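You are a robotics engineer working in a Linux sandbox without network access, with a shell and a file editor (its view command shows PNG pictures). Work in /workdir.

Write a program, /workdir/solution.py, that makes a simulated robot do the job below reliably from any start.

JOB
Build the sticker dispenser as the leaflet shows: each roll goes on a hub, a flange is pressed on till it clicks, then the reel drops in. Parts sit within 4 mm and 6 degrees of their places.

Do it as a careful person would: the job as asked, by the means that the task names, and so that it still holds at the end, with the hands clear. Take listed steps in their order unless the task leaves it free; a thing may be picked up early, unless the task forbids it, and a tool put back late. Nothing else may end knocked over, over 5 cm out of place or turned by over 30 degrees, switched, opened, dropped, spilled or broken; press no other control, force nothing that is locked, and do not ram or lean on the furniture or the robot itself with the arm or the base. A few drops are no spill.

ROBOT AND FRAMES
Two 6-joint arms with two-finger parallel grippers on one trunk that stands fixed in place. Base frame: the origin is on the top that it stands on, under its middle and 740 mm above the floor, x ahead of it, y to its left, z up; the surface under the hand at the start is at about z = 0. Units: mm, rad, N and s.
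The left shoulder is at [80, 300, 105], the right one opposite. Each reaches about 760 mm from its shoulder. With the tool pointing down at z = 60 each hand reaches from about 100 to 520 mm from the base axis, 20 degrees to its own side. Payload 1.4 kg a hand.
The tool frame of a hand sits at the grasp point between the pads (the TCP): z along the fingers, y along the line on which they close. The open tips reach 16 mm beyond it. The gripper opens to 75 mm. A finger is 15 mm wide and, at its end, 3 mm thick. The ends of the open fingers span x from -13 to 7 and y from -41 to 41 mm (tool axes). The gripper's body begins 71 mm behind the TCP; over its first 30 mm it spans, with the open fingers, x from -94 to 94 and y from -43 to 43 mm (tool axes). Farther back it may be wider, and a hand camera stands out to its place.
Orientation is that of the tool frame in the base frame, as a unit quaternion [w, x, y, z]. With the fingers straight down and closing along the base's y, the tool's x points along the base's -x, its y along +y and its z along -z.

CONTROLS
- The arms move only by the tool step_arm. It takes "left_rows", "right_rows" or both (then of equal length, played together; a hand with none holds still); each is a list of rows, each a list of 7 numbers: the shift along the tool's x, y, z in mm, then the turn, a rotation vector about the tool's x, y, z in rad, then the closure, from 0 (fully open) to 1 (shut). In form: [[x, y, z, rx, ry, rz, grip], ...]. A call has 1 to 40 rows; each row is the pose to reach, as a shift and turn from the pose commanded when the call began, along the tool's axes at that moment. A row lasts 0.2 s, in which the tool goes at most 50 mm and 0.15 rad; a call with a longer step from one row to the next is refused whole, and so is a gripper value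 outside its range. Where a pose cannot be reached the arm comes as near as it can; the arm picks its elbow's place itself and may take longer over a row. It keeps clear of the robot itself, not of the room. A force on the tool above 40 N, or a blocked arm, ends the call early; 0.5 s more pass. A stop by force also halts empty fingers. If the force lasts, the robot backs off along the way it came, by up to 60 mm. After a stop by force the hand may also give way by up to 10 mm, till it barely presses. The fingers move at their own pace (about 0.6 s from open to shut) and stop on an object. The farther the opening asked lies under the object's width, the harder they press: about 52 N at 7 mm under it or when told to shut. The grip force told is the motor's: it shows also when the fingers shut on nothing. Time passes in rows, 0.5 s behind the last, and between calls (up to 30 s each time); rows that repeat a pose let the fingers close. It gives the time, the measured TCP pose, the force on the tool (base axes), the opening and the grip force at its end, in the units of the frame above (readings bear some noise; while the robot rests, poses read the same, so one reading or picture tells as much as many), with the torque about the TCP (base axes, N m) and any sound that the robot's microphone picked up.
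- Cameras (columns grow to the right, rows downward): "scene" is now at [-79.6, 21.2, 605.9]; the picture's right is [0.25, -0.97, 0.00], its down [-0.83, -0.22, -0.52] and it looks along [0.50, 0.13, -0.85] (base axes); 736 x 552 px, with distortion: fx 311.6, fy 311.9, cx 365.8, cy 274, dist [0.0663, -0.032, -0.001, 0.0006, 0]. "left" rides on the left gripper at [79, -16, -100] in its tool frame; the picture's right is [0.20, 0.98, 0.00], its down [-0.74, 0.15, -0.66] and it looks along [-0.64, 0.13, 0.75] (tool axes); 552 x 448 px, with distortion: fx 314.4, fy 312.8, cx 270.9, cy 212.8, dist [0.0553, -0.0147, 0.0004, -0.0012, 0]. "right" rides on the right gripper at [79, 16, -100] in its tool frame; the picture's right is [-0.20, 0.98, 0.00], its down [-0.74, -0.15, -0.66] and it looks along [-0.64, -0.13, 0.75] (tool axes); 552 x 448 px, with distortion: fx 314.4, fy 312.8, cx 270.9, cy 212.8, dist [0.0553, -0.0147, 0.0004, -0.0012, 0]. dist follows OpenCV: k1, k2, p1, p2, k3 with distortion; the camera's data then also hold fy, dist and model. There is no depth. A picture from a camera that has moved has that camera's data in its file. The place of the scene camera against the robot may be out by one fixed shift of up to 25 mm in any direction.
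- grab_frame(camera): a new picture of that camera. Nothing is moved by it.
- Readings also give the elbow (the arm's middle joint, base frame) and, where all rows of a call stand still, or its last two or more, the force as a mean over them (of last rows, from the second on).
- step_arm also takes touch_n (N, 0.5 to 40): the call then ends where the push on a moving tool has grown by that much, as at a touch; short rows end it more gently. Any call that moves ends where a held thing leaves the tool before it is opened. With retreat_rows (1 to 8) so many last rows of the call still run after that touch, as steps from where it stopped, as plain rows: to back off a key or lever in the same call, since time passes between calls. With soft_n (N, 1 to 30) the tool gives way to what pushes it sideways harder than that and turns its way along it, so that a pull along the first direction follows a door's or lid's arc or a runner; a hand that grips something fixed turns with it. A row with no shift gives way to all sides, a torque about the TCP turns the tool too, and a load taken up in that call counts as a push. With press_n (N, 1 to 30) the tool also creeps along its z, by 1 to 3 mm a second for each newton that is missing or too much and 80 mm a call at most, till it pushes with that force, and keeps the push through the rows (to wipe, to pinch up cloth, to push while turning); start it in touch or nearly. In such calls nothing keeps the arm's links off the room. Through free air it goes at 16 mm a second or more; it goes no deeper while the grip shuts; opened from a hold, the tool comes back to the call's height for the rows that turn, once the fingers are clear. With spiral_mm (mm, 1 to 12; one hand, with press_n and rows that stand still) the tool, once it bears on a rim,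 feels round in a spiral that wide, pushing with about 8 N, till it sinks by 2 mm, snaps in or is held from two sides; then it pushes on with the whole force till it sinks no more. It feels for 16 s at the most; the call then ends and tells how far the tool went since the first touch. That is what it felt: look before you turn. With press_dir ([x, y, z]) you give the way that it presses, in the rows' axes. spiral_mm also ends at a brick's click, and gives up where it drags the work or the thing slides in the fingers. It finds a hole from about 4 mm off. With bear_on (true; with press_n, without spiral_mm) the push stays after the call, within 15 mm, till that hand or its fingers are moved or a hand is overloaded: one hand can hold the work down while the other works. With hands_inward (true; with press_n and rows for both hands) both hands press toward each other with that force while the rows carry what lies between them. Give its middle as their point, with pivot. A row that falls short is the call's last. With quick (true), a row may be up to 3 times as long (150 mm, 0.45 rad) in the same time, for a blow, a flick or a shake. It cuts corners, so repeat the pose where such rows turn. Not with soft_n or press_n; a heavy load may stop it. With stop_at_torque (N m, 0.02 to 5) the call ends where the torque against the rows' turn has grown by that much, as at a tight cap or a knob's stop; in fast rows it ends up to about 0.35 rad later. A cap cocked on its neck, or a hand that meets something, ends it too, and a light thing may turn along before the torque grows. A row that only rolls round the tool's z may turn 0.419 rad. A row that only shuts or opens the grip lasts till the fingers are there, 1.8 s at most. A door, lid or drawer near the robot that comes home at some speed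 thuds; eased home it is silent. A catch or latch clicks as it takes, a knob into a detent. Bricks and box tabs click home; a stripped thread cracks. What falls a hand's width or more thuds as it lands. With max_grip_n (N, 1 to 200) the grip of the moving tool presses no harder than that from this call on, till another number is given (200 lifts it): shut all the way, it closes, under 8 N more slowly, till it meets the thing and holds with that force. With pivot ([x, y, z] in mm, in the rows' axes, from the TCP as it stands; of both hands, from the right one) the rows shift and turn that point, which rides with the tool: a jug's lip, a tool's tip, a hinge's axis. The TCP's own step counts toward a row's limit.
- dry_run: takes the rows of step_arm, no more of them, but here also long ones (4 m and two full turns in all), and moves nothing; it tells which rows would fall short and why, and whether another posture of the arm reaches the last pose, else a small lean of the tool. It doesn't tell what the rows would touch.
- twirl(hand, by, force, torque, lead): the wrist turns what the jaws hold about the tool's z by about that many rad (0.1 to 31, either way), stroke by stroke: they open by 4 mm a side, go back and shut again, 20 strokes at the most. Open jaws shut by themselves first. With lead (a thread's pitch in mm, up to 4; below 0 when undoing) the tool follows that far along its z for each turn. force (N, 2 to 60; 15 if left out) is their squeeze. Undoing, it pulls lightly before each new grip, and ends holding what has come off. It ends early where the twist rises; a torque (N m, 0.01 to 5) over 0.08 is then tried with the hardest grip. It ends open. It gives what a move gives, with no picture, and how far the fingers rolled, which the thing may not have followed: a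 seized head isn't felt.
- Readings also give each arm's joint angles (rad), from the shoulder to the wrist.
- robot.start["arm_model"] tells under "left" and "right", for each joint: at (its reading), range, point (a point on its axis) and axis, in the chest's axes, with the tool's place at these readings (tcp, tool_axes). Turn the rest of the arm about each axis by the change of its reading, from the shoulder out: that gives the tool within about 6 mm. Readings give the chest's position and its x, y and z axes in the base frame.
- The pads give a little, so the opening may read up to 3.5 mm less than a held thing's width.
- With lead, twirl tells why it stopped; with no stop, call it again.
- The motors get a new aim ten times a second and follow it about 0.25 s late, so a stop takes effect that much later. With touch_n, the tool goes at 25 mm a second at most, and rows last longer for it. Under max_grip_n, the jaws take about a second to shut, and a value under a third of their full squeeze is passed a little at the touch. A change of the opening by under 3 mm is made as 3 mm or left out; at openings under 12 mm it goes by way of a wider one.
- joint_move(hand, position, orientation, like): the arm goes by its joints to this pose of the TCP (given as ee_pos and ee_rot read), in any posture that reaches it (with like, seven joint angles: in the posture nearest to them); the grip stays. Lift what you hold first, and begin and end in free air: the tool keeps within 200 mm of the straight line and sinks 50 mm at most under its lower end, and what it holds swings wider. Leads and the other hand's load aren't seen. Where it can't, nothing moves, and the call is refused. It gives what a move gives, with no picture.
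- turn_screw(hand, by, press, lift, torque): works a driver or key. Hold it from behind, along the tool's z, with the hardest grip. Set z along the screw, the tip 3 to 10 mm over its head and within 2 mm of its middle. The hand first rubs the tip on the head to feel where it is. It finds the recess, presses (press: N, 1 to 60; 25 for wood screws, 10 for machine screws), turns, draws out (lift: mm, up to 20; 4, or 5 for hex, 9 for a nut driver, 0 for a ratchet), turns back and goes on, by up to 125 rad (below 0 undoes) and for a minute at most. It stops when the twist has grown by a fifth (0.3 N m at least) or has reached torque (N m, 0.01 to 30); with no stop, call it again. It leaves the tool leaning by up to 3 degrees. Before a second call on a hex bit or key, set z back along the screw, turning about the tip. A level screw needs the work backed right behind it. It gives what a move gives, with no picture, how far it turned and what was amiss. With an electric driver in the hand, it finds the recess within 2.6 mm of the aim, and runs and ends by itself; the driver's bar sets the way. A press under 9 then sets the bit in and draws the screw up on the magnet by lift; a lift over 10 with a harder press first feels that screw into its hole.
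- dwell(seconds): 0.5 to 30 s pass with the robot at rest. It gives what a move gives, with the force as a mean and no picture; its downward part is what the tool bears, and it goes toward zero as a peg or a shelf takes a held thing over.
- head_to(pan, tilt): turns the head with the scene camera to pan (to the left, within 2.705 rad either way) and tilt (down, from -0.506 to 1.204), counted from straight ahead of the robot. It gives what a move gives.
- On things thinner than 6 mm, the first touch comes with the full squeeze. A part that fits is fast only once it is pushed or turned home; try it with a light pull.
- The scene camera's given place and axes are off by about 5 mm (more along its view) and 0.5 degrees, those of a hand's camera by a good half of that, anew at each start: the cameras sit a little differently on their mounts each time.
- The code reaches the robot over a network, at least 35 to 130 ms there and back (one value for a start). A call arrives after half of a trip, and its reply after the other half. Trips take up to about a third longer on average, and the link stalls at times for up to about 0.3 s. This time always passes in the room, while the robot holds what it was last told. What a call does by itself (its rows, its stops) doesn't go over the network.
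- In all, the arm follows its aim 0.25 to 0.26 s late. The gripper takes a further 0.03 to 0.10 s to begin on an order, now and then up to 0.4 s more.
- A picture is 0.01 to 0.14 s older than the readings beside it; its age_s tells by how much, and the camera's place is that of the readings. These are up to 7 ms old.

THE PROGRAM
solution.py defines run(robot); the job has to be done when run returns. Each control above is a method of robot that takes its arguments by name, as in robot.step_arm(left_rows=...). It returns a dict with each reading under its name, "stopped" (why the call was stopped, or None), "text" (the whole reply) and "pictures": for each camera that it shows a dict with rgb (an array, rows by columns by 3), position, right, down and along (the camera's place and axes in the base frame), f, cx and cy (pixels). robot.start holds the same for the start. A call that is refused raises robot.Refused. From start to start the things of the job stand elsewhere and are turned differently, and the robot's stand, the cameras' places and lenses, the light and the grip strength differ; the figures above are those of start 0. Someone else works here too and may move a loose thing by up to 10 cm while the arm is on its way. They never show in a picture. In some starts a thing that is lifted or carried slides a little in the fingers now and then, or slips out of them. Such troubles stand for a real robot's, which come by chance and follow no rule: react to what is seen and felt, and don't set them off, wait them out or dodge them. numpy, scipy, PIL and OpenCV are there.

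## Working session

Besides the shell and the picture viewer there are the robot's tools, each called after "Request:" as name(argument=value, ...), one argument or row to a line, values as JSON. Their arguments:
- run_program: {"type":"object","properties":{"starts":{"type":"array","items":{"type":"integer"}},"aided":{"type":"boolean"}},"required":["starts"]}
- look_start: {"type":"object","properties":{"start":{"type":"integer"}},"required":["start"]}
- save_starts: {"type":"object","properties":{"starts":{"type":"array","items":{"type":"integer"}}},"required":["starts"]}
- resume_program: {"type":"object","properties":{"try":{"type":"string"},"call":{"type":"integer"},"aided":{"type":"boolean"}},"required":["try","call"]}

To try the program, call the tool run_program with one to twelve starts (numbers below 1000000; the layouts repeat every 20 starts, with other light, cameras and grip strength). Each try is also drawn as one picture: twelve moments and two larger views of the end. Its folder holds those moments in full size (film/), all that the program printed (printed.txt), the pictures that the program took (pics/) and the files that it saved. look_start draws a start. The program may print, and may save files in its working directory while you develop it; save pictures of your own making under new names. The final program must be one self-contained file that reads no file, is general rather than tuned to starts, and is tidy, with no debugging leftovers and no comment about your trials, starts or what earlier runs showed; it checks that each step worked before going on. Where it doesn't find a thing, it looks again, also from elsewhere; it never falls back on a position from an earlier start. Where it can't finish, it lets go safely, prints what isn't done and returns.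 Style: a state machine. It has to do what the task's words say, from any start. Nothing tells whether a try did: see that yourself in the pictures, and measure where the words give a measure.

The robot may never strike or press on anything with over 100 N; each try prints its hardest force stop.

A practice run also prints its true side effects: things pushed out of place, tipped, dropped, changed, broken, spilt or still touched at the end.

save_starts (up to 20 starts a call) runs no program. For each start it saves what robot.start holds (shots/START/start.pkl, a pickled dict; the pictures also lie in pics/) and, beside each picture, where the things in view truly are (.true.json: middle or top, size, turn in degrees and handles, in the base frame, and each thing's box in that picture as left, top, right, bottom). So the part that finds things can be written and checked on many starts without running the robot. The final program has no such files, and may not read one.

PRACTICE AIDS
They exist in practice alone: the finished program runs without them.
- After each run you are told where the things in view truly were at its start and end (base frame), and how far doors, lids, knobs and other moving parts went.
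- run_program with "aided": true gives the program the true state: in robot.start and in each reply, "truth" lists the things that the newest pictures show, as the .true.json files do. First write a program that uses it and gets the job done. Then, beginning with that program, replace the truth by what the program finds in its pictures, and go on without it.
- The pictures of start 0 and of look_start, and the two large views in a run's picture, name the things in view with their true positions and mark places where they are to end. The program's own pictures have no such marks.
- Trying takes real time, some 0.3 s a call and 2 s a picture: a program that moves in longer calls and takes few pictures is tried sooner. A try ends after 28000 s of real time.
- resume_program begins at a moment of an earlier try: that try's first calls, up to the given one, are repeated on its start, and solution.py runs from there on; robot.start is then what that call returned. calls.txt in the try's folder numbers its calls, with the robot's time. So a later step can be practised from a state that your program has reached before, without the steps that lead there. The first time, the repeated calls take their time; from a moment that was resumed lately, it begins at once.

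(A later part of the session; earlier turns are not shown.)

```bash
cd /workdir && cat src/25_gripper.py src/30_vision.py src/35_kinematics.py
```

```text
# ---------------------------------------------------------------- the gripper

SIDE = {'left': 1.0, 'right': -1.0}
OPEN = 75.0
TIP = 15.5


@lru_cache(maxsize=64)
def gripper_shape(hand, gap):
    """Fingers and rail in the tool frame. The finger on the camera's side has a long bracket."""
    shape, near = Shape(), -SIDE[hand]
    for s in (1, -1):
        def at(*points):
            return [(x, s * (y + gap / 2), z) for x, y, z in points]
        tip, nail, knuckle, root = at((5.3, 0, TIP), (5.3, 2.75, TIP), (5.5, 7.55, -11.8), (5.7, 20.7, -43.5))
        pad, heel, corner, back = at((5.4, 0, 1.7), (5.7, 2.8, -45), (-5.7, 0, TIP), (-18.15, 0, 1.7))
        rear = at((-46.5, 1.95, -29.6))[0]
        shape.lines += [(tip, nail), (nail, knuckle), (knuckle, root), (tip, pad), (pad, heel),
                        (tip, corner), (corner, back), (back, rear)]
        shape.hull([tip, nail, knuckle, pad, corner, back] + at((-5.7, 2.75, TIP), (-30, 7.5, -11.8)), BLACK)
        shape.hull([knuckle, root, pad, heel, back] + at((-30, 7.5, -11.8), (-56, 2.6, -40), (-56, 20, -43.5)), BLACK)
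        shape.hull(at(*product((5.7, -56), (3, 21), (-43.5, -61.9))), BLACK)
        if s == near:
            shape.lines.append(at((5.7, 4, -61.9), (5.7, 19, -61.9)))
            shape.hull(at(*product((-40, -88), (-36, 22), (-63.5, -71))), BLACK)
        else:
            shape.lines.append(at((5.7, -28, -63.5), (5.7, -3, -63.5)))
            shape.hull(at(*product((5.7, -40), (-36, 22), (-63.5, -71))), BLACK)
    if gap > 60:
        shape.lines.append(((-1.9, near * 4, -70), (-1.9, near * 34, -70)))
    return shape.box((-88, -1.9), (-45, 45), (-92, -70.1), BLACK, False).done(1.0)


def gripper_body(hand, gap):
    body = Body('gripper', np.eye(4), shape=gripper_shape(hand, round(gap * 2) / 2))
    body.held = True
    return body


@lru_cache(maxsize=64)
def hand_cloud(hand, gap):
    """Points (tool frame) that stand for the hand, and how far each is to stay from things."""
    points = []
    for s, z in product((1, -1), (TIP, 12, 8, 3, -3, -10, -18, -26, -35, -44, -53, -62)):
        back = max(-56, -5.7 - 0.9 * (TIP - z))
        outer = np.interp(z, (-62, -43.5, -11.8, TIP), (21, 21, 7.5, 2.75))
        for x in np.linspace(5.5, back, 3 + int((5.5 - back) / 12)):
            for y in (np.interp(z, (-45, 1.7), (2.8, 0)), outer):
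                points.append((x, s * (gap / 2 + y), z, np.interp(z, (-60, -10), (3, 0))))
    for x, y in product(np.linspace(-86, 2, 8), np.linspace(-42, 42, 7)):
        points.append((x, y, -69, 8))
    for x, y in product((-86, 2), np.linspace(-42, 42, 7)):
        points.append((x, y, -86, 9))
    side = -SIDE[hand]
    points += [(-44, 0, -115, 38), (-44, 0, -145, 38), (-44, 0, -180, 46),
               (85, 16 * side, -108, 29), (55, 10 * side, -125, 22), (20, 5 * side, -125, 22)]
    points = np.array(points, float)
    return points[:, :3], points[:, 3]
# ---------------------------------------------------------------- pictures

# Per colour: log R/G, log B/G and log brightness against the board's green; means, then spreads.
TINTS = np.array([[0, 0, 0, .07, .06, .45], [.59, -.07, .35, .08, .09, .45], [.05, .56, 0, .16, .1, .6],
                  [.36, .24, -.6, .07, .07, .38], [.38, .21, .5, .07, .06, .38],
                  [.65, -1.4, -.3, .2, .5, .4], [1.4, .03, -.3, .33, .12, .5]], np.float32)


class View:
    """One picture with its camera. T is the camera's pose in the room, mount its pose on the tool."""

    def __init__(self, picture):
        self.rgb = np.asarray(picture['rgb'])
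        self.image = cv2.GaussianBlur(self.rgb.astype(np.float32), (0, 0), 0.7)
        self.size = np.array(self.rgb.shape[1::-1])
        self.focal = np.array([picture['f'], picture.get('fy', picture['f'])], float)
        self.middle = np.array([picture['cx'], picture['cy']], float)
        self.lens = np.array(picture.get('dist', np.zeros(5)), float)
        axes = Rotation.from_matrix(np.c_[picture['right'], picture['down'], picture['along']]).as_matrix()
        self.T, self.cov, self.mount = pose(picture['position'], axes), None, np.eye(4)
        self.hidden, self.load = np.zeros(self.rgb.shape[:2], np.uint8), []

    @property
    def centre(self):
        return self.T[:3, 3]

    def move(self, T):
        self.T = T

    def pixels(self, points):
        """Pixels of points in the camera's frame."""
        x = points[..., :2] / np.maximum(points[..., 2:], 1.0)
        r2 = np.minimum((x * x).sum(-1, keepdims=True), 2.2)
        k1, k2, p1, p2, k3 = self.lens
        x = x * (1 + r2 * (k1 + r2 * (k2 + r2 * k3))) + r2 * [p2, p1] + 2 * x * (x @ [p2, p1])[..., None]
        return x * self.focal + self.middle

    def project(self, points):
        return self.pixels(carry(inverse(self.T), points))

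    def rays(self, pixels):
        """Unit rays through pixels, in the camera's frame."""
        pixels = np.asarray(pixels, float)
        d = np.ones(pixels.shape[:-1] + (3,))
        d[..., :2] = (pixels - self.middle) / self.focal
        for _ in range(5):
            d[..., :2] += (pixels - self.pixels(d)) / self.focal
        return unit(d)

    def on_level(self, pixels, z):
        """Where the rays through pixels meet the height z."""
        d = self.rays(pixels) @ self.T[:3, :3].T
        return self.centre + d * ((z - self.centre[2]) / np.minimum(d[..., 2:], -1e-3))

    def relative(self, body):
        """A body's pose in the camera's frame."""
        return inverse(self.mount if body.held else self.T) @ body.T

    def inside(self, pixels, border=3):
        return ((pixels > border) & (pixels < self.size - 1 - border)).all(-1)

    def shows(self, pixels):
        """Which pixels are in the picture and not covered by the robot."""
        x, y = np.moveaxis(np.clip(pixels, 0, self.size - 1).round().astype(int), -1, 0)
        return self.inside(pixels) & (self.hidden[y, x] == 0)

    def sample(self, image, pixels):
        shape = pixels.shape[:-1]
        flat = pixels.reshape(shape[0], -1, 2).astype(np.float32)
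        values = cv2.remap(image, flat, None, cv2.INTER_LINEAR, borderMode=cv2.BORDER_REPLICATE)
        return values.reshape(shape + image.shape[2:])

    def hide(self, corners, margin=3):
        """Takes what lies behind these points (camera frame) out of account."""
        corners = corners[corners[:, 2] > 15]
        if len(corners) > 2:
            outline = cv2.convexHull(np.clip(self.pixels(corners), -3000, 3000).round().astype(np.int32))
            cv2.fillConvexPoly(self.hidden, outline, 1)
            cv2.polylines(self.hidden, [outline], True, 1, 2 * margin + 1)

    @cached_property
    def edge_maps(self):
        """How much each pixel looks like an edge, for eight directions."""
        gx, gy = cv2.Sobel(self.image, -1, 1, 0) / 4, cv2.Sobel(self.image, -1, 0, 1) / 4
        gx, gy = gx - 0.45 * gx.mean(2, keepdims=True), gy - 0.45 * gy.mean(2, keepdims=True)
        xx, xy, yy = (cv2.GaussianBlur((a * b).sum(2), (0, 0), 0.8) for a, b in ((gx, gx), (gx, gy), (gy, gy)))
        scale = (xx + yy) + (4 + 0.06 * cv2.blur(self.image.mean(2), (5, 5))) ** 2
        maps = []
        for a in np.arange(8) * np.pi / 4:
            m = np.maximum(((xx - yy) * np.float32(np.cos(a)) + 2 * xy * np.float32(np.sin(a))) / scale, 0) ** 2
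            m = cv2.GaussianBlur(m, (0, 0), 1.0)
            maps.append(m - 0.7 * cv2.blur(m, (15, 15)))
        return np.array(maps)

    @cached_property
    def colour_maps(self):
        """For each colour how well each pixel goes with it, from 0 to 1."""
        red, green, blue = np.log(np.moveaxis(self.image, 2, 0) + 8)
        tint = np.array([red - green, blue - green, (red + green + blue) / 3])
        board = np.array([-0.38, -0.29, 4.4], np.float32)
        greens = (abs(tint[0] - board[0]) < 0.15) & (abs(tint[1] - board[1]) < 0.13)
        if greens.sum() > 1500:
            board = np.median(tint[:, greens], axis=1)
        tint -= board[:, None, None]
        odds = np.array([(1 + (((tint - t[:3, None, None]) / t[3:, None, None]) ** 2).sum(0) / 8) ** -5.5
                         / np.prod(t[3:]) for t in TINTS])
        maps = odds / (odds.sum(0) + 0.05)
        grey = maps[BLACK] + maps[WHITE]
        maps[BLACK], maps[WHITE] = grey * np.clip(0.7 - 1.5 * tint[2], 0.25, 1), grey * np.clip(0.9 + 1.5 * tint[2], 0.1, 1)
        maps[YELLOW] += 0.5 * maps[RED] * (cv2.blur(maps[YELLOW], (21, 21)) > 0.1)
        maps[RED] *= cv2.blur(maps[YELLOW], (21, 21)) < 0.1
        return np.concatenate([maps, [grey, np.full_like(grey, 0.4)]])

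    def colour_fit(self, pixels, colours):
        x, y = np.clip(pixels, 0, self.size - 1).round().astype(int).T
        return self.colour_maps[colours, y, x]

    def cast(self, rays, bodies, shrink=0.0):
        """Distance, colour and number of the first body on each ray."""
        far, colour, which = np.full(len(rays), np.inf), np.full(len(rays), ANY), np.full(len(rays), -1)
        for k, body in enumerate(bodies):
            T = inverse(self.relative(body))
            t, shade = body.shape.cast(T[:3, 3], rays @ T[:3, :3].T, shrink)
            better = t < far
            far[better], colour[better], which[better] = t[better], shade[better], k
        return far, colour, which

    def mesh(self, body, cells):
        """A square of pixels over a body, so many cells wide and a few more, and their spacing."""
        corners = self.pixels(carry(self.relative(body), list(product(*zip(body.shape.lo, body.shape.hi)))))
        corners = np.clip(corners, -300, self.size + 300)
        step = max(np.ptp(corners, axis=0).max(), 10) / cells
        line = np.arange(-cells / 2 - 3, cells / 2 + 4) * step
        return (corners.min(0) + corners.max(0)) / 2 + np.stack(np.meshgrid(line, line), 2), step


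class Outline:
    """Points on the edges of some bodies that a view should show, about a given number of pixels apart."""

    def __init__(self, view, bodies, others=(), spacing=4.0):
        self.view, self.bodies, self.spacing = view, members(bodies), spacing
        parts = []
        for k, body in enumerate(self.bodies):
            T = view.relative(body)
            points, tangents = body.shape.edges(inverse(T)[:3, 3])
            X = carry(T, points)
            at = view.pixels(X)
            pace = np.linalg.norm(view.pixels(X + tangents @ T[:3, :3].T * body.shape.step) - at, axis=1)
            keep = np.diff(np.floor(np.cumsum(np.minimum(pace / spacing, 1)) + 1e-6), prepend=0) > 0
            keep &= (X[:, 2] > 30) & (pace * X[:, 2] > 0.2 * body.shape.step * view.focal[0])
            keep &= view.inside(at) if body.held else view.shows(at)
            parts.append(np.c_[points, tangents, X, np.full(len(X), k)][keep])
        parts = np.vstack(parts)
        self.solids = self.bodies + [body for body in members(others) if body not in self.bodies]
        X = parts[:, 6:9]
        parts = parts[view.cast(unit(X), self.solids, 0.25)[0] > np.linalg.norm(X, axis=1) - 1.0]
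        self.points, self.tangents, self.owner = parts[:, :3], parts[:, 3:6], parts[:, 9].astype(int)
        self.place()

    def __len__(self):
        return len(self.points)

    def place(self):
        """Projects the points anew, after the bodies or the camera have been moved."""
        T = np.array([self.view.relative(body) for body in self.bodies])[self.owner]
        self.X = np.einsum('nij,nj->ni', T[:, :3, :3], self.points) + T[:, :3, 3]
        self.at = self.view.pixels(self.X)
        ahead = self.view.pixels(self.X + 0.2 * np.einsum('nij,nj->ni', T[:, :3, :3], self.tangents))
        self.along = unit(ahead - self.at)
        self.across = self.along[:, ::-1] * [-1, 1]
        self.slope = np.stack([self.view.pixels(self.X + 0.1 * e) - self.at for e in np.eye(3)], 2) * 10

    def of(self, bodies):
        """Which points belong to these bodies."""
        return np.array([body in bodies for body in self.bodies])[self.owner]

    def motion(self, thing):
        """Pixel shifts (points by 2 by 6) for a twist of a body or of the camera about its centre."""
        view = self.view
        if thing is view:
            frame, lever = view.T, self.X
            slope = -self.slope * self.of([body for body in self.bodies if not body.held])[:, None, None]
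        else:
            frame, lever = view.mount if thing.held else view.T, self.X - carry(view.relative(thing), thing.shape.middle)
            slope = self.slope * self.of(thing.group)[:, None, None]
        return np.concatenate([slope @ frame[:3, :3].T, np.cross(lever[:, None], slope) @ frame[:3, :3].T], 2)

    def flanks(self, away=2.5):
        """The pixels on both sides of each point, and the colours due there."""
        pixels = np.vstack([self.at + away * self.across, self.at - away * self.across])
        return pixels, self.view.cast(self.view.rays(pixels), self.solids)[1]

    def search(self, reach):
        """Looks across each point for edges: their offsets in pixels and strengths from 0 to 1."""
        steps = np.arange(-reach - 2, reach + 2.1)
        line = self.at[:, None] + steps[:, None] * self.across[:, None]
        rows = np.stack([self.view.sample(self.view.image, line + s * self.along[:, None]) for s in (-1.5, 0, 1.5)])
        profile = rows.mean(0)
        slope = profile[:, 2:] - profile[:, :-2]
        slope -= 0.45 * slope.mean(2, keepdims=True)
        size = np.linalg.norm(slope, axis=2)
        a, b, c = size[:, :-2], size[:, 1:-1], size[:, 2:]
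        offset = steps[2:-2] + np.clip(0.5 * (c - a) / np.maximum(2 * b - a - c, 1e-6), -0.5, 0.5)
        floor = 2.5 + 0.045 * profile[:, 2:-2].mean(2) + 0.6 * np.linalg.norm(rows[2] - rows[0], axis=2)[:, 2:-2]
        strength = np.where((b >= a) & (b > c), b ** 2 / (b ** 2 + floor ** 2), 0)
        return offset, strength

    def support(self):
        """For each point how well an edge in the picture bears it out, from 0 to 1."""
        if not len(self):
            return np.zeros(0)
        offset, strength = self.search(2)
        return (strength * np.exp(-0.5 * (offset / 0.9) ** 2)).max(1)


def refine(view, bodies, free, others=(), reach=(6, 3), noise=1.5):
    """Fits things to the edges of the bodies in the picture.

    free maps the things that may move (bodies, the view) to where they were expected; their
    covariances say how far they may go from there. Returns the outline and the covariances left.
    """
    prior = block_diag(*[np.linalg.inv(thing.cov) for thing in free])
    gone = np.concatenate([twist_to(home, thing.T, thing.centre) for thing, home in free.items()])
    normal = prior
    for far in reach:
        outline = Outline(view, bodies, others)
        for _ in range(2 if len(outline) else 0):
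            J = np.hstack([np.einsum('ni,nij->nj', outline.across, outline.motion(thing)) for thing in free])
            offset, strength = outline.search(far)
            step = np.zeros(len(prior))
            for width in np.geomspace(far * 0.6, max(0.7, far * 0.2), 5):
                vote = strength ** 2 * np.exp(-0.5 * ((offset - (J @ step)[:, None]) / width) ** 2)
                best = np.arange(len(J)), vote.argmax(1)
                weight = vote[best] / (vote.sum(1) + 0.15) / (noise * max(1, width)) ** 2
                normal = prior + (J.T * weight) @ J
                step = np.linalg.solve(normal, J.T @ (weight * offset[best]) - prior @ gone)
            gone += step
            for thing, twist in zip(free, step.reshape(-1, 6)):
                thing.move(nudged(thing.T, twist, thing.centre))
            outline.place()
    left = np.linalg.inv(normal)
    return outline, {thing: left[6 * k:6 * k + 6, 6 * k:6 * k + 6] for k, thing in enumerate(free)}


def candidates(view, thing, bodies, others=(), count=3, pace=3.0, sigmas=2.6):
    """The poses of thing (a body or the view) within its covariance that agree best with the picture."""
    outline = Outline(view, bodies, others, spacing=5.0)
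    if len(outline) < 8:
        return [thing.T]
    root = np.linalg.cholesky(thing.cov)
    moves = outline.motion(thing) @ root
    power, ways = np.linalg.eigh(np.einsum('nij,nik->jk', moves, moves) / len(outline))
    extent = np.sqrt(np.maximum(power, 1e-9)) * sigmas
    while np.prod(2 * (extent / pace + 0.4).astype(int) + 1) > 60000:
        pace *= 1.15
    if extent.max() < pace:
        return [thing.T]
    grid = np.array(np.meshgrid(*[np.arange(-int(e / pace + 0.4), int(e / pace + 0.4) + 1) * pace / e * sigmas
                                  for e in extent])).reshape(6, -1).T
    grid = grid[(grid ** 2).sum(1) < (1.25 * sigmas) ** 2].astype(np.float32)
    some = np.unique(np.linspace(0, len(outline) - 1, 260).astype(int))
    moves = (moves @ ways)[some].astype(np.float32)
    direction = np.round(np.arctan2(*outline.across.T[::-1]) / (np.pi / 8)).astype(int) % 8
    pixels, colour = outline.flanks(1 + pace / 2)
    both = np.r_[some, some + len(outline)]
    layers = np.concatenate([view.edge_maps, 0.3 * view.colour_maps - 0.12])
    if not bodies[0].held:
        layers = layers * (view.hidden == 0)
    layers = np.array([cv2.GaussianBlur(np.pad(m, 1), (0, 0), pace / 4) for m in layers])
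    layers[:, [0, -1]] = layers[:, :, [0, -1]] = 0
    layer = np.r_[direction[some], 8 + colour[both]] * layers[0].size
    start = (np.vstack([outline.at[some], pixels[both]]) + 1.5).astype(np.float32)
    score = -0.002 * len(some) * (grid ** 2).sum(1)
    for k in range(0, len(grid), 2000):
        x, y = (np.clip(start[:, i] + np.tile(grid[k:k + 2000] @ moves[:, i].T, 3), 0, view.size[i] + 1)
                .astype(np.int32) for i in (0, 1))
        score[k:k + 2000] += layers.ravel()[layer + y * layers.shape[2] + x].sum(1)
    found = []
    while len(found) < count and np.isfinite(score.max()):
        best = grid[score.argmax()]
        found.append(nudged(thing.T, root @ ways @ best, thing.centre))
        score[np.linalg.norm((grid - best) * extent / sigmas, axis=1) < 1.9 * pace] = -np.inf
    return found


class Match:
    """How well a picture bears out a body at its pose: by edges, by colour and in all."""

    def __init__(self, view, body, others):
        self.body, self.T, self.cov = body, body.T, body.cov
        outline = Outline(view, [body], others, spacing=3.0)
        support = outline.support()
        pixels, step = view.mesh(body, 36)
        shape, pixels = pixels.shape[:2], pixels.reshape(-1, 2)
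        rays = view.rays(pixels)
        _, own, _ = view.cast(rays, body.group)
        _, colour, which = view.cast(rays, outline.solids)
        shown = (view.inside if body.held else view.shows)(pixels)
        mine = shown & (which >= 0) & (which < len(outline.bodies))
        agree = view.colour_fit(pixels[mine], colour[mine])
        masks = np.uint8(own != ANY).reshape(shape)
        wide = 2 * int(max(1, 1.5 / step)) + 1
        inner, outer = (cv2.dilate(masks, np.ones((k, k), np.uint8)).ravel() for k in (wide, wide + 4))
        around = shown & (outer > inner) & np.isin(colour, (ANY, GREEN))
        self.spill = max([view.colour_fit(pixels[around], c).sum() / max(around.sum(), 1)
                          for c in np.unique(own) if c != ANY], default=0)
        self.seen = mine.sum() / max(masks.sum(), 1) * (len(support) >= 8)
        self.edges, self.colour = support.sum() / max(len(support), 1), agree.sum() / max(len(agree), 1)
        self.score = (support - 0.25).sum() * 3 / (36 * step) + (agree - 0.4).sum() / 290 - self.spill

    @property
    def good(self):
        least = {'hub': 0.3, 'cheek': 0.33, 'bar': 0.25, 'base': 0.4}.get(self.body.kind, 0.45)
        return self.seen > 0.25 and self.edges > least and self.colour > 0.45 and self.edges + self.colour > 0.95

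    @property
    def distinct(self):
        return self.good and self.seen > 0.45 and self.spill < 0.35


def fit(view, body, others, starts=None, reach=(6, 3)):
    """The best match for a body near its pose, or near one of some other poses. The body stays as it is."""
    matches, others = [], [other for other in others if other is not body]
    for T in starts or candidates(view, body, [body], others):
        twin = body.twin(T)
        twin.cov = refine(view, [twin], {twin: T if starts else body.T}, others, reach)[1][twin]
        matches.append(Match(view, twin, others))
    return max(matches, key=lambda match: match.score)
# ---------------------------------------------------------------- the arms' geometry

LOW = np.array([-2.583, -1.536, 0.035, -1.536, 0.035, -2.059])
HIGH = np.array([3.019, 2.059, 3.054, 1.536, 3.107, 2.059])
UPPER, FORE, BEND, WRIST, HAND, CRANK = 264.0, 252.24, 0.2402, 73.9, 166.4, 44.0
DOWN, SHOULDER = np.diag([-1.0, 1.0, -1.0]), np.eye(6)[1]


def foot_of(side):
    return np.array([60, 300 * side, 105.0])


def skeleton(side, q):
    """Shoulder, elbow and the wrist's two joints at these joint angles, and the tool's pose."""
    heading = turn(-EZ * side * q[0])
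    pitches = np.array([q[1], q[1] + q[2] - BEND, q[1] + q[2] + q[3]])
    links = np.c_[np.sin(pitches), np.zeros(3), np.cos(pitches)] * [[UPPER], [FORE], [WRIST]]
    points = foot_of(side) + np.cumsum(np.vstack([20 * EX, links]), 0) @ heading.T
    R = heading @ turn(EY * pitches[2]) @ turn(-EX * side * (q[4] - np.pi / 2)) @ turn(-EZ * side * q[5])
    return points, pose(points[3] + R @ [CRANK, 0, HAND], R)


def joint_angles(side, T):
    """The joint angles for tool poses (any number of them); NaN where the arm is too short."""
    R = T[..., :3, :3]
    x, y, z = np.moveaxis(T[..., :3, 3] - R @ [CRANK, 0, HAND] - foot_of(side), -1, 0)
    heading = np.arctan2(y, x)
    c, s = np.cos(heading)[..., None], np.sin(heading)[..., None]
    out, across = c * R[..., 0, :] + s * R[..., 1, :], c * R[..., 1, :] - s * R[..., 0, :]
    pitch = (np.arctan2(out[..., 2], R[..., 2, 2]) + 1) % (2 * np.pi) - 1
    u, v = np.hypot(x, y) - 20 - WRIST * np.sin(pitch), z - WRIST * np.cos(pitch)
    cosine = (u * u + v * v - UPPER ** 2 - FORE ** 2) / (2 * UPPER * FORE)
    elbow = np.arccos(np.where(abs(cosine) <= 1, cosine, np.nan))
    lean = np.arctan2(u, v) - np.arctan2(FORE * np.sin(elbow), UPPER + FORE * np.cos(elbow))
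    return np.stack([-side * heading, lean, elbow + BEND, pitch - lean - elbow - BEND,
                     np.pi / 2 + side * np.arcsin(np.clip(across[..., 2], -1, 1)),
                     -side * np.arctan2(across[..., 0], across[..., 1])], -1)


def slack(q):
    """How far joint angles are from their ends, and the elbow from being straight; below 0 out of reach."""
    room = np.minimum(np.minimum(q - LOW, HIGH - q).min(-1), q[..., 2] - BEND - 0.25)
    return np.nan_to_num(room, nan=-1.0)


def tilted(p, heading, tilt):
    """A tool pose with the fingers down, then tipped forward by tilt, then turned to a heading."""
    return pose(p, turn(EZ * heading) @ turn(-EY * tilt) @ DOWN)


def arm_balls(side, q):
    """Centres and radii of a chain of balls that covers an arm."""
    points, T = skeleton(side, q)
    chain = np.vstack([foot_of(side) * [1, 1, 0.2], points, carry(T, [(-44, 0, -90), (-10, 0, -20)])])
    return chain, np.array([52, 50, 58, 44, 44, 68, 58])
```

```bash
cd /workdir && cat src/40_room.py src/45_arm.py
```

```text
# ---------------------------------------------------------------- the room

CELL = 9.0
TABLE = np.stack(np.meshgrid(np.arange(-20, 620, CELL), np.arange(-850, 851, CELL), [0], indexing='ij'), 3)[:, :, 0]
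INVENTORY = ('base', 'cheek', 'cheek', 'bar', 'yellow', 'red', 'hub', 'hub', 'flange', 'flange')
COLOURS = {'base': BLUE, 'cheek': WHITE, 'bar': STEEL, 'yellow': YELLOW, 'red': RED, 'hub': BLACK, 'flange': WHITE}
# The tilts (degrees) in which a part comes to rest, and in how many headings each is tried.
ATTITUDES = {'base': [(0, 36)], 'cheek': [(0, 24), (90, 24), (-90, 24)], 'bar': [(90, 48)],
             'yellow': [(0, 1), (90, 16)], 'red': [(0, 1), (90, 16)], 'flange': [(0, 1), (180, 1), (155, 6)],
             'hub': [(0, 1), (38, 12), (75, 16), (105, 16)]}


class Room:
    """What is known of the work place. Loose parts are either placed, missing or in a hand."""

    def __init__(self):
        self.board, self.leaflet = None, None
        self.strange, self.clutter = np.zeros(TABLE.shape[:2], np.uint8), np.zeros(TABLE.shape[:2])
        self.placed, self.missing = [], [Body(kind, np.eye(4)) for kind in INVENTORY]
        posts = [Shape().drum(50, 0, 160, BLACK).box((-38, 38), (-103, 103), (0, 8), BLACK).done()] * 2
        self.posts = [Body('arm', pose(foot_of(side) * [1, 1, 0]), shape=post) for side, post in zip((1, -1), posts)]
        self.posts.append(Body('mast', pose(), shape=Shape().drum(48, 0, 50, ANY).drum(25, 50, 600, ANY).done()))

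    @property
    def bodies(self):
        return [body for body in [self.board, *self.placed, self.leaflet] if body]

    def parts(self, kind):
        return [body for body in self.placed if body.kind == kind]

    def is_sure_of(self, body):
        """Whether a hand's camera has seen a thing where the model has it."""
        return body is self.board or body.inspected and body in self.placed

    def floor(self, points, part=None):
        """The height of the table, the board or the base's plate under points, for a part to lie on."""
        def over(body, half):
            return (abs(carry(inverse(body.T), points)[..., :2]) < half).all(-1)
        plates = [] if part is None or part.kind == 'base' else self.parts('base')
        return BOARD_TOP * over(self.board, BOARD_HALF) + sum(PLATE * over(base, (110, 60)) for base in plates)

    def lose(self, body):
        self.placed.remove(body)
        self.missing.append(body)

    def put(self, body, match):
        if body in self.missing:
            self.missing.remove(body)
            self.placed.append(body)
            body.inspected = False
        body.move(match.T)
        body.cov, body.level = match.cov, match.body.level

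    def find_board(self, view):
        """Finds the board as the green rectangle of its size, and sets the scene camera by it."""
        x, y = np.meshgrid(np.arange(-100, 800, 5.0), np.arange(-900, 900, 5.0), indexing='ij')
        pixels = view.project(np.stack([x, y, x * 0 + BOARD_TOP], 2))
        green = np.float32((view.sample(view.colour_maps[GREEN], pixels) - 0.4) * view.shows(pixels))
        u, v = np.meshgrid(*[np.arange(-390, 391, 5.0)] * 2, indexing='ij')
        best = []
        for yaw in np.arange(-40, 41, 2) * DEG:
            local = np.stack([u, v], 2) @ turn(EZ * yaw)[:2, :2]
            score = cv2.filter2D(green, -1, np.float32((abs(local) < BOARD_HALF).all(2)), borderType=cv2.BORDER_CONSTANT)
            best.append((score.max(), x.flat[score.argmax()], y.flat[score.argmax()], yaw))
        _, x, y, yaw = max(best)
        board = Body('board', yawed((x, y, BOARD_TOP), yaw), spread((8, 8, 0.01), (0.01, 0.01, 1.5)))
        view.cov = spread((4, 4, 7), 0.5)
        board.move(candidates(view, board, [board], count=1)[0])
        outline, _ = refine(view, [board], {board: board.T, view: view.T}, reach=(8, 5, 3))
        if len(outline) > 60 and outline.support().mean() > 0.35:
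            self.board, board.cov = board, None
            self.find_leaflet(view)

    def find_leaflet(self, view):
        """Looks for the leaflet behind the board."""
        sheet = Body('leaflet', self.board.T @ pose((170, 0, -BOARD_TOP)), spread((12, 70, 1), (0.2, 1, 3)))
        match = fit(view, sheet, [self.board], reach=(8, 5, 3))
        if match.good:
            self.leaflet = match.body
            self.leaflet.cov = None

    def usual_places(self, body):
        """The holders on the board that are meant for a part, and its seats on other parts."""
        places = {'cheek': [yawed((*xy, 0), yaw) for xy in STANDS for yaw in (0, np.pi)],
                  'bar': [pose(BAR_REST, turn(EX * np.pi / 2))],
                  'hub': [seat.relative for seat in block_seats(self.board)]}.get(body.kind, [])
        return [self.board.T @ T for T in places] + [seat.T for seat in seats_for(self, body)]

    def resting(self, body, R, middle):
        """A twin of a body, turned so, that lies on the floor with its middle over a point."""
        twin = body.twin(pose(middle - R @ body.shape.middle, R))
        twin.move(shifted(twin.T, EZ * (self.floor(middle, body) - twin.lowest())))
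        return twin

    def search(self, view, body, near=None, reach=150):
        """Looks for a part, all over the table or near a point. Returns the best good match, or None."""
        others = [other for other in self.bodies if other is not body] + view.load
        matches = []
        for seed in self.seeds(view, body, others, near, reach):
            matches.append(self.recognise(view, body, others, seed))
        matches = [match for match in matches if match.distinct and self.is_free(match.body, body)]
        return max(matches, key=lambda match: match.score, default=None)

    def is_free(self, twin, body):
        """Whether a part could be there: not inside another, under the floor or floating over it."""
        others = [other for other in members(self.bodies) if other not in body.group]
        inner = carry(twin.T, (twin.shape.points + twin.shape.middle) / 2)
        deep = np.mean(distance(others, inner) < -2)
        return deep < 0.15 and -9 < twin.lowest() < 9 + 85 * (distance(others, carry(twin.T, twin.shape.points)).min() < 8)

    def unexplained(self, view, pixels, others):
        """For each colour the evidence at these pixels that known things do not account for."""
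        flat = pixels.reshape(-1, 2)
        due = view.cast(view.rays(flat), members(others))[1]
        new = np.where(due == ANY, 1, 1 - view.colour_fit(flat, due)).reshape(pixels.shape[:-1])
        return np.array([view.sample(layer, pixels) * new for layer in view.colour_maps])

    def seeds(self, view, body, others, near, reach):
        """Places where much of a part's colour is seen."""
        points = TABLE + (self.floor(TABLE, body) + min(body.shape.middle[2] * 0.7, 25) + 2)[..., None] * EZ
        pixels = view.project(points)
        allowed = view.shows(pixels) & (carry(inverse(view.T), points)[..., 2] > 60)
        if near is not None:
            allowed &= np.linalg.norm((TABLE - near)[..., :2], axis=2) < reach
        if self.leaflet:
            local = carry(inverse(self.leaflet.T), points)
            allowed &= (local[..., 0] < 0) | (abs(local[..., 1]) > 215)
        kinds = [member.kind for member in body.group]
        colour = COLOURS[next((kind for kind in kinds if kind in ('base', 'yellow', 'red')), body.kind)]
        evidence = np.zeros(allowed.shape, np.float32)
        if allowed.any():
            evidence[allowed] = self.unexplained(view, pixels[allowed][:, None], others)[colour, :, 0]
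        size = 5 if body.kind in ('base', 'bar') else 1.8
        evidence = cv2.GaussianBlur(evidence, (0, 0), size) - 0.7 * cv2.GaussianBlur(evidence, (0, 0), 3 * size)
        seeds = []
        while len(seeds) < 5 and evidence.max() > (0.03 if body.kind == 'bar' else 0.1):
            seeds.append(points.reshape(-1, 3)[evidence.argmax()])
            evidence[np.linalg.norm(points - seeds[-1], axis=2) < 22 * size] = 0
        return seeds

    def recognise(self, view, body, others, seed):
        """The best match for a part near a point, from its silhouettes in all the ways it can lie."""
        scale = view.focal[0] / np.linalg.norm(seed - view.centre)
        step = 1.25 * body.shape.radius * scale / 18
        more = 4 + int(35 * scale / step)
        line = np.arange(-18 - more, 19 + more) * step
        pixels = view.project(seed) + np.stack(np.meshgrid(line, line), 2)
        evidence = np.float32((self.unexplained(view, pixels, others) - 0.35) * view.shows(pixels))
        rays = view.rays(pixels[more:-more, more:-more].reshape(-1, 2))
        ranked = []
        for rank, (tilt, count) in enumerate(ATTITUDES[body.kind]):
            tried = []
            for heading in np.arange(count) * 2 * np.pi / count:
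                twin = self.resting(body, turn(EZ * heading) @ turn(EY * tilt * DEG), seed)
                twin.move(shifted(twin.T, view.on_level(view.project(seed), twin.centre[2]) - twin.centre))
                colours = view.cast(rays, twin.group)[1].reshape(37, 37)
                score = sum((cv2.matchTemplate(evidence[c], np.float32(colours == c), cv2.TM_CCORR)
                             for c in np.unique(colours) if c != ANY), np.zeros((2 * more + 1,) * 2))
                row, column = np.unravel_index(score.argmax(), score.shape)
                middle = view.on_level(pixels[row + 18, column + 18], twin.centre[2])
                tried.append((score.max(), rank, self.resting(body, twin.T[:3, :3], middle)))
            ranked += sorted(tried, key=lambda entry: -entry[0])[:4 if body.kind in ('base', 'cheek') else 2]
        best, matches = max(entry[0] for entry in ranked), []
        for score, rank, twin in ranked:
            if score >= best - 0.4 * abs(best):
                twin.level = body.kind == 'base'
                twin.cov = twin.leeway(6, 6) if twin.level else spread((6, 6, 3), 10)
                matches.append(self.levelled(view, fit(view, twin, others, [twin.T], reach=(7, 4, 3)), others))
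                matches[-1].score -= (rank > 0) * 0.25 / scale * (body.kind != 'cheek')
        return max(matches, key=lambda match: match.score)

    def levelled(self, view, match, others):
        """The match of a part that stands flat on the floor, if that is about as good as the given one."""
        body = match.body
        if body.kind == 'bar' or angle(body.axis, EZ) > 14 * DEG or body.lowest() > self.floor(body.centre, body) + 8:
            return match
        twin = self.resting(body, swing(body.axis, EZ) @ body.T[:3, :3], body.centre)
        twin.level, twin.cov = True, spread((3, 3, 0.3), (0.2, 0.2, 3))
        level = fit(view, twin, others, [twin.T], reach=(4, 3))
        return level if level.score > match.score - 0.08 * abs(match.score) else match

    def in_holder(self, view, body):
        """The match of a part in one of its holders, or None."""
        others = [other for other in self.bodies if other is not body] + view.load
        twin = body.twin()
        twin.level, twin.cov = True, spread((0.5, 1.5 if body.kind != 'hub' else 0.5, 0.2), 0.3)
        free = [T for T in self.usual_places(body) if self.is_free(body.twin(T), body)]
        matches = [fit(view, twin, others, [T], reach=(3,)) for T in free]
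        return max([match for match in matches if match.good and match.seen > 0.5 and match.colour > 0.65],
                   key=lambda match: match.score, default=None)

    def note_clutter(self, view):
        """Marks where other things lie on the table, with a height that grows with their size."""
        pixels = view.project(TABLE)
        evidence = self.unexplained(view, pixels, self.bodies)
        strange = (evidence[[YELLOW, RED, BLUE, STEEL]].sum(0) > 0.5) & (self.floor(TABLE) == 0)
        shown = view.shows(pixels)
        self.strange[shown] = strange[shown]
        blobs = cv2.morphologyEx(self.strange, cv2.MORPH_OPEN, np.ones((4, 4), np.uint8))
        depth = cv2.distanceTransform(blobs, cv2.DIST_L2, 3) * CELL
        self.clutter = cv2.dilate(np.minimum(30 * blobs + 1.5 * depth, 115), np.ones((3, 3), np.uint8))

    def over_clutter(self, points):
        """How high points are above those other things."""
        cell = np.clip(((points[:, :2] - TABLE[0, 0, :2]) / CELL).round().astype(int), 0, np.array(TABLE.shape[:2]) - 1)
        height = self.clutter[cell[:, 0], cell[:, 1]]
        return np.where(height > 0, points[:, 2] - height, np.inf)

    def take_stock(self, view):
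        """Looks for every part that is missing."""
        failed = set()
        for body in sorted(self.missing, key=lambda body: INVENTORY.index(body.kind)):
            if body.kind not in failed:
                match = self.in_holder(view, body) or self.search(view, body)
                if match:
                    self.put(body, match)
                else:
                    failed.add(body.kind)


def distance(bodies, points, far=40.0):
    """Each point's distance from the nearest of these bodies, up to far (one figure, or one for each point)."""
    least = np.array(np.broadcast_to(far, len(points)), float)
    for body in bodies:
        local = carry(inverse(body.T), points)
        near = np.flatnonzero(np.maximum(body.shape.lo - local, local - body.shape.hi).max(1) < least)
        if len(near):
            least[near] = np.minimum(least[near], body.shape.distance(local[near]))
    return least


def hide_robot(view, arms):
    """Takes arms (side, joint angles) and the scene camera's mast out of account in a view."""
    ball = np.array([p for p in product((-1, 0, 1), repeat=3) if any(p)], float)
    ball, into = unit(ball) * 1.08, inverse(view.T)
    for side, q in arms:
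        chain, radii = arm_balls(side, q)
        for k in range(len(chain) - 1):
            view.hide(carry(into, np.vstack([chain[k] + ball * radii[k], chain[k + 1] + ball * radii[k + 1]])), 1)
        view.hide(carry(into, foot_of(side) * [1, 1, 0] + list(product((-42, 42), (-108, 108), (0, 8)))), 1)
    view.hide(carry(into, np.vstack([ball * 55 + (0, 0, 10), ball * 26 + (-90, 0, 420)])), 1)
# ---------------------------------------------------------------- the arms

class Trouble(Exception):
    """A step did not work. The state machine looks at the room again and goes on from there."""


class Arm:
    """One arm: its readings, what the pictures have taught about its errors, and its moves.

    error holds six joint offsets, a shift of the whole arm, a shift of the camera on the tool,
    and a twist that stands for play and flex and fades as the arm moves on.
    """

    FLEETING = np.r_[0.6, 0.6, 0.6, np.full(3, 0.2 * DEG)] ** 2
    LAG = np.array([0.25, 0.42, 0.45, 0.38, 0.25, 0.25]) * DEG
    STIFFNESS = np.array([80, 90, 90, 15, 12, 12]) * 1e3

    def __init__(self, robot, name):
        self.robot, self.name, self.side = robot, name, SIDE[name]
        self.error, self.cov, self.q, self.clicked = np.zeros(18), np.zeros((18, 18)), None, False
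        self.read(robot.start)
        self.aim, self.anchored, self.sag, self.closure = self.q, False, np.zeros(6), 0.0
        self.load, self.grasp, self.width, self.mishaps = None, None, 0.0, Counter()
        self.given = inverse(skeleton(self.side, self.q)[1]) @ View(robot.start['pictures'][name]).T
        self.mount, self.mounts = self.given, []
        # The joints' offsets turn the hand by degrees, but in the middle of its range shift it little.
        usual = joint_angles(self.side, tilted((390, 300 * self.side, 90), 0, 0))
        mix = np.eye(18)
        mix[6:9, :6] = -self.sensitivity(usual, np.eye(4))[:3, :6]
        sizes = np.r_[np.array([1, 1, 1.2, 2.6, 2.2, 2.8]) * DEG, 10, 10, 5, 3.5, 2, 4, np.sqrt(self.FLEETING)]
        self.cov = mix @ np.diag(sizes ** 2) @ mix.T

    def read(self, reply):
        q = np.array(reply[self.name + '_joint angles'])[[0, 1, 3, 4, 5, 6]]
        if self.q is not None and abs(q - self.q).max() > 0.002:
            keep = np.r_[np.ones(12), np.full(6, 0.9 * np.exp(-abs(q - self.q).max() / 0.2))]
            self.error *= keep
            self.cov = self.cov * np.outer(keep, keep) + np.diag((1 - keep ** 2) * np.r_[np.zeros(12), self.FLEETING])
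        self.q, self.gap, self.reply = q, reply[self.name + '_finger_gap'], reply
        self.force = np.array(reply[self.name + '_force'])
        self.clicked |= any(word in reply.get('text', '') for word in ('snap', 'click'))

    def carrier(self, q, error):
        """The pose that a tool would have on which the camera sat as given."""
        T = skeleton(self.side, q + error[:6])[1] @ pose(error[9:12])
        return nudged(T, error[12:] + np.r_[error[6:9], 0, 0, 0], T[:3, 3])

    def sensitivity(self, q, mount):
        """The twist of a thing on the tool for each error."""
        T = self.carrier(q, self.error) @ mount
        return np.array([twist_to(T, self.carrier(q, self.error + 1e-4 * e) @ mount, T[:3, 3]) for e in np.eye(18)]).T * 1e4

    def pose_at(self, q):
        return self.carrier(q, self.error) @ self.given @ inverse(self.mount)

    @property
    def T(self):
        """Where the tool truly is."""
        return self.pose_at(self.q)

    def joints(self, T):
        """The readings at which the tool is truly at T (any number of poses)."""
        T = T @ self.mount @ inverse(self.given)
        T[..., :3, :3] = turn(-self.error[15:]) @ T[..., :3, :3]
        T[..., :3, 3] -= self.error[6:9] + self.error[12:15] + T[..., :3, :3] @ self.error[9:12]
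        return joint_angles(self.side, T) - self.error[:6]

    def picture(self):
        """A picture from this hand, placed by the readings."""
        view = View(self.robot.grab_frame(camera=self.name)['pictures'][self.name])
        gripper = gripper_body(self.name, self.gap)
        if self.gap > 70 and len(self.mounts) < 9:
            self.find_fingers(view, gripper)
        H = self.sensitivity(self.q, self.given)
        view.T, view.mount, view.cov = self.T @ self.mount, self.mount, H @ self.cov @ H.T
        for _, _, corners in gripper.shape.hulls:
            view.hide(carry(inverse(self.mount), corners))
        view.load = [gripper] + [self.load] * bool(self.load)
        return view

    def find_fingers(self, view, gripper):
        """Learns from the fingers' edges how the camera sits on the tool."""
        view.mount, gripper.cov = self.given, spread((3.5, 2, 4), 0.3)
        match = fit(view, gripper, [], reach=(5, 3, 2))
        if match.edges > 0.35:
            self.mounts.append(twist_to(np.eye(4), match.T, gripper.centre))
            self.mount = inverse(nudged(np.eye(4), np.median(self.mounts, 0), gripper.centre)) @ self.given

    def learn(self, before, view, cov):
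        """Takes in that the camera was found at view.T, with this covariance, rather than at before."""
        gain = self.cov @ self.sensitivity(self.q, self.given).T @ np.linalg.inv(view.cov)
        self.error += gain @ twist_to(before, view.T, before[:3, 3])
        self.cov = self.cov - gain @ (view.cov - cov) @ gain.T
        self.cov = (self.cov + self.cov.T) / 2 + np.diag(np.r_[np.full(6, 0.01 * DEG), np.full(12, 0.0)] ** 2)

    # -------- moves

    def anchor(self):
        """Gives the arm a command in absolute terms, from which later rows are counted."""
        q = np.clip(self.q, LOW + 0.02, HIGH - 0.02)
        T = skeleton(self.side, q)[1]
        try:
            self.read(self.robot.joint_move(hand=self.name, position=T[:3, 3].tolist(), like=np.insert(q, 2, 0).tolist(),
                                            orientation=np.roll(Rotation.from_matrix(T[:3, :3]).as_quat(), 1).tolist()))
            self.anchored = True
        except self.robot.Refused:
            self.anchored = False
        self.aim = q

    def play(self, path, **options):
        """Commands joint angles, a row for each. Returns why the arm was stopped, or None."""
        for k in range(0, len(path), 40):
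            back = inverse(skeleton(self.side, self.aim)[1])
            steps = [back @ skeleton(self.side, q)[1] for q in path[k:k + 40]]
            rows = [[*T[:3, 3].tolist(), *turn_vector(T[:3, :3]).tolist(), self.closure] for T in steps]
            self.read(self.robot.step_arm(**{self.name + '_rows': rows}, **options))
            self.aim = path[k:k + 40][-1]
            if self.reply['stopped'] or 'out of reach' in self.reply['text']:
                self.aim, self.anchored, self.sag = self.q, False, np.zeros(6)
            if self.reply['stopped']:
                return self.reply['stopped']
        return None

    def drive(self, corners, pace=30.0):
        """Goes through joint angles in rows of pace mm, leading each joint by its friction's lag."""
        path, last, moved = [], self.aim, corners[0] - self.q
        lead = self.LAG * (np.tanh(moved / (0.12 * DEG)) + np.tanh(moved / (1.5 * DEG))) / 2
        self.sag = self.sag * np.exp(-abs(corners[-1] - self.q).max() / 0.5)
        for before, q in zip(corners[:1] + corners, corners):
            lead = np.clip(lead + 0.6 * (q - before), -self.LAG, self.LAG)
            goal = np.clip(q + lead + self.sag, LOW + 0.003, HIGH - 0.003)
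            path += self.rows(last, goal, pace)
            last = goal
        return self.play(path)

    def rows(self, start, end, pace):
        return list(np.linspace(start, end, 2 + int(span(self.side, start, end) / pace))[1:])

    def line(self, goal, start=None):
        """Joint angles along the straight way of the tool to a pose."""
        start = self.T if start is None else start
        twist = twist_to(start, goal, start[:3, 3])
        count = 1 + int(np.linalg.norm(twist[:3]) / 6 + np.linalg.norm(twist[3:]) / 0.06)
        path = self.joints(np.array([nudged(start, twist * (k + 1) / count, start[:3, 3]) for k in range(count)]))
        if slack(path).min() < -0.03:
            raise Trouble('a move is out of reach')
        return list(path)

    def glide(self, goal, pace=10.0):
        return self.drive(self.line(goal), pace)

    def push(self, goal, point, force):
        """Aims so far beyond a pose that a point on the tool pushes there with a force."""
        q = self.joints(goal)
        give = self.sensitivity(q, pose(point))[:3, :6].T @ force / self.STIFFNESS
        return self.play(self.rows(self.aim, np.clip(q + give + self.sag, LOW, HIGH), 4))

    def lean_against(self, goal, gain):
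        """Learns from what is left of the way to a pose how far the joints sag."""
        self.sag = np.clip(self.sag + gain * np.nan_to_num(self.joints(goal) - self.q), -1.5 * DEG, 1.5 * DEG)

    def miss(self, goal, point):
        """The shift of a point on the tool (given in its frame) and the turn that are left to a pose."""
        return twist_to(self.T, goal, carry(self.T, point))

    def settle(self, goal, point, within=1.0, tries=4):
        """Corrects by the readings till a point on the tool is where it belongs."""
        for _ in range(tries):
            if np.linalg.norm(self.miss(goal, point) * [1, 1, 0.8, 30, 30, 30]) < within or self.glide(goal):
                return
            self.lean_against(goal, 0.3)

    def lower_load(self):
        """Goes straight down, as far as the arm reaches, till the load touches something."""
        drop = self.load.twin(self.T @ self.load.T).lowest() + 5
        path = self.joints(np.array([shifted(self.T, -EZ * down) for down in np.arange(0, max(drop, 1), 5)]))
        self.play([q for q in path if slack(q) > 0], touch_n=12)

    def forget_load(self):
        """Returns the load, with its pose given in the room again."""
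        part, self.load = self.load, None
        part.move(self.T @ part.T)
        for body in part.group:
            body.held = False
        part.cov = spread(1.5, 2)
        return part

    def set_gap(self, gap, **options):
        self.closure = float(np.clip(1 - gap / OPEN, 0, 1))
        return self.play([self.aim] * 2, **options)


def span(side, a, b):
    """The length of the way between two sets of joint angles; turns count by what a row allows."""
    poses = [skeleton(side, a + (b - a) * f)[1] for f in np.linspace(0, 1, 2 + int(abs(b - a).max() / 0.25))]
    steps = np.array([twist_to(A, B, A[:3, 3]) for A, B in zip(poses, poses[1:])])
    return max(np.linalg.norm(steps[:, :3], axis=1).max(), 310 * np.linalg.norm(steps[:, 3:], axis=1).max()) * len(steps)
```

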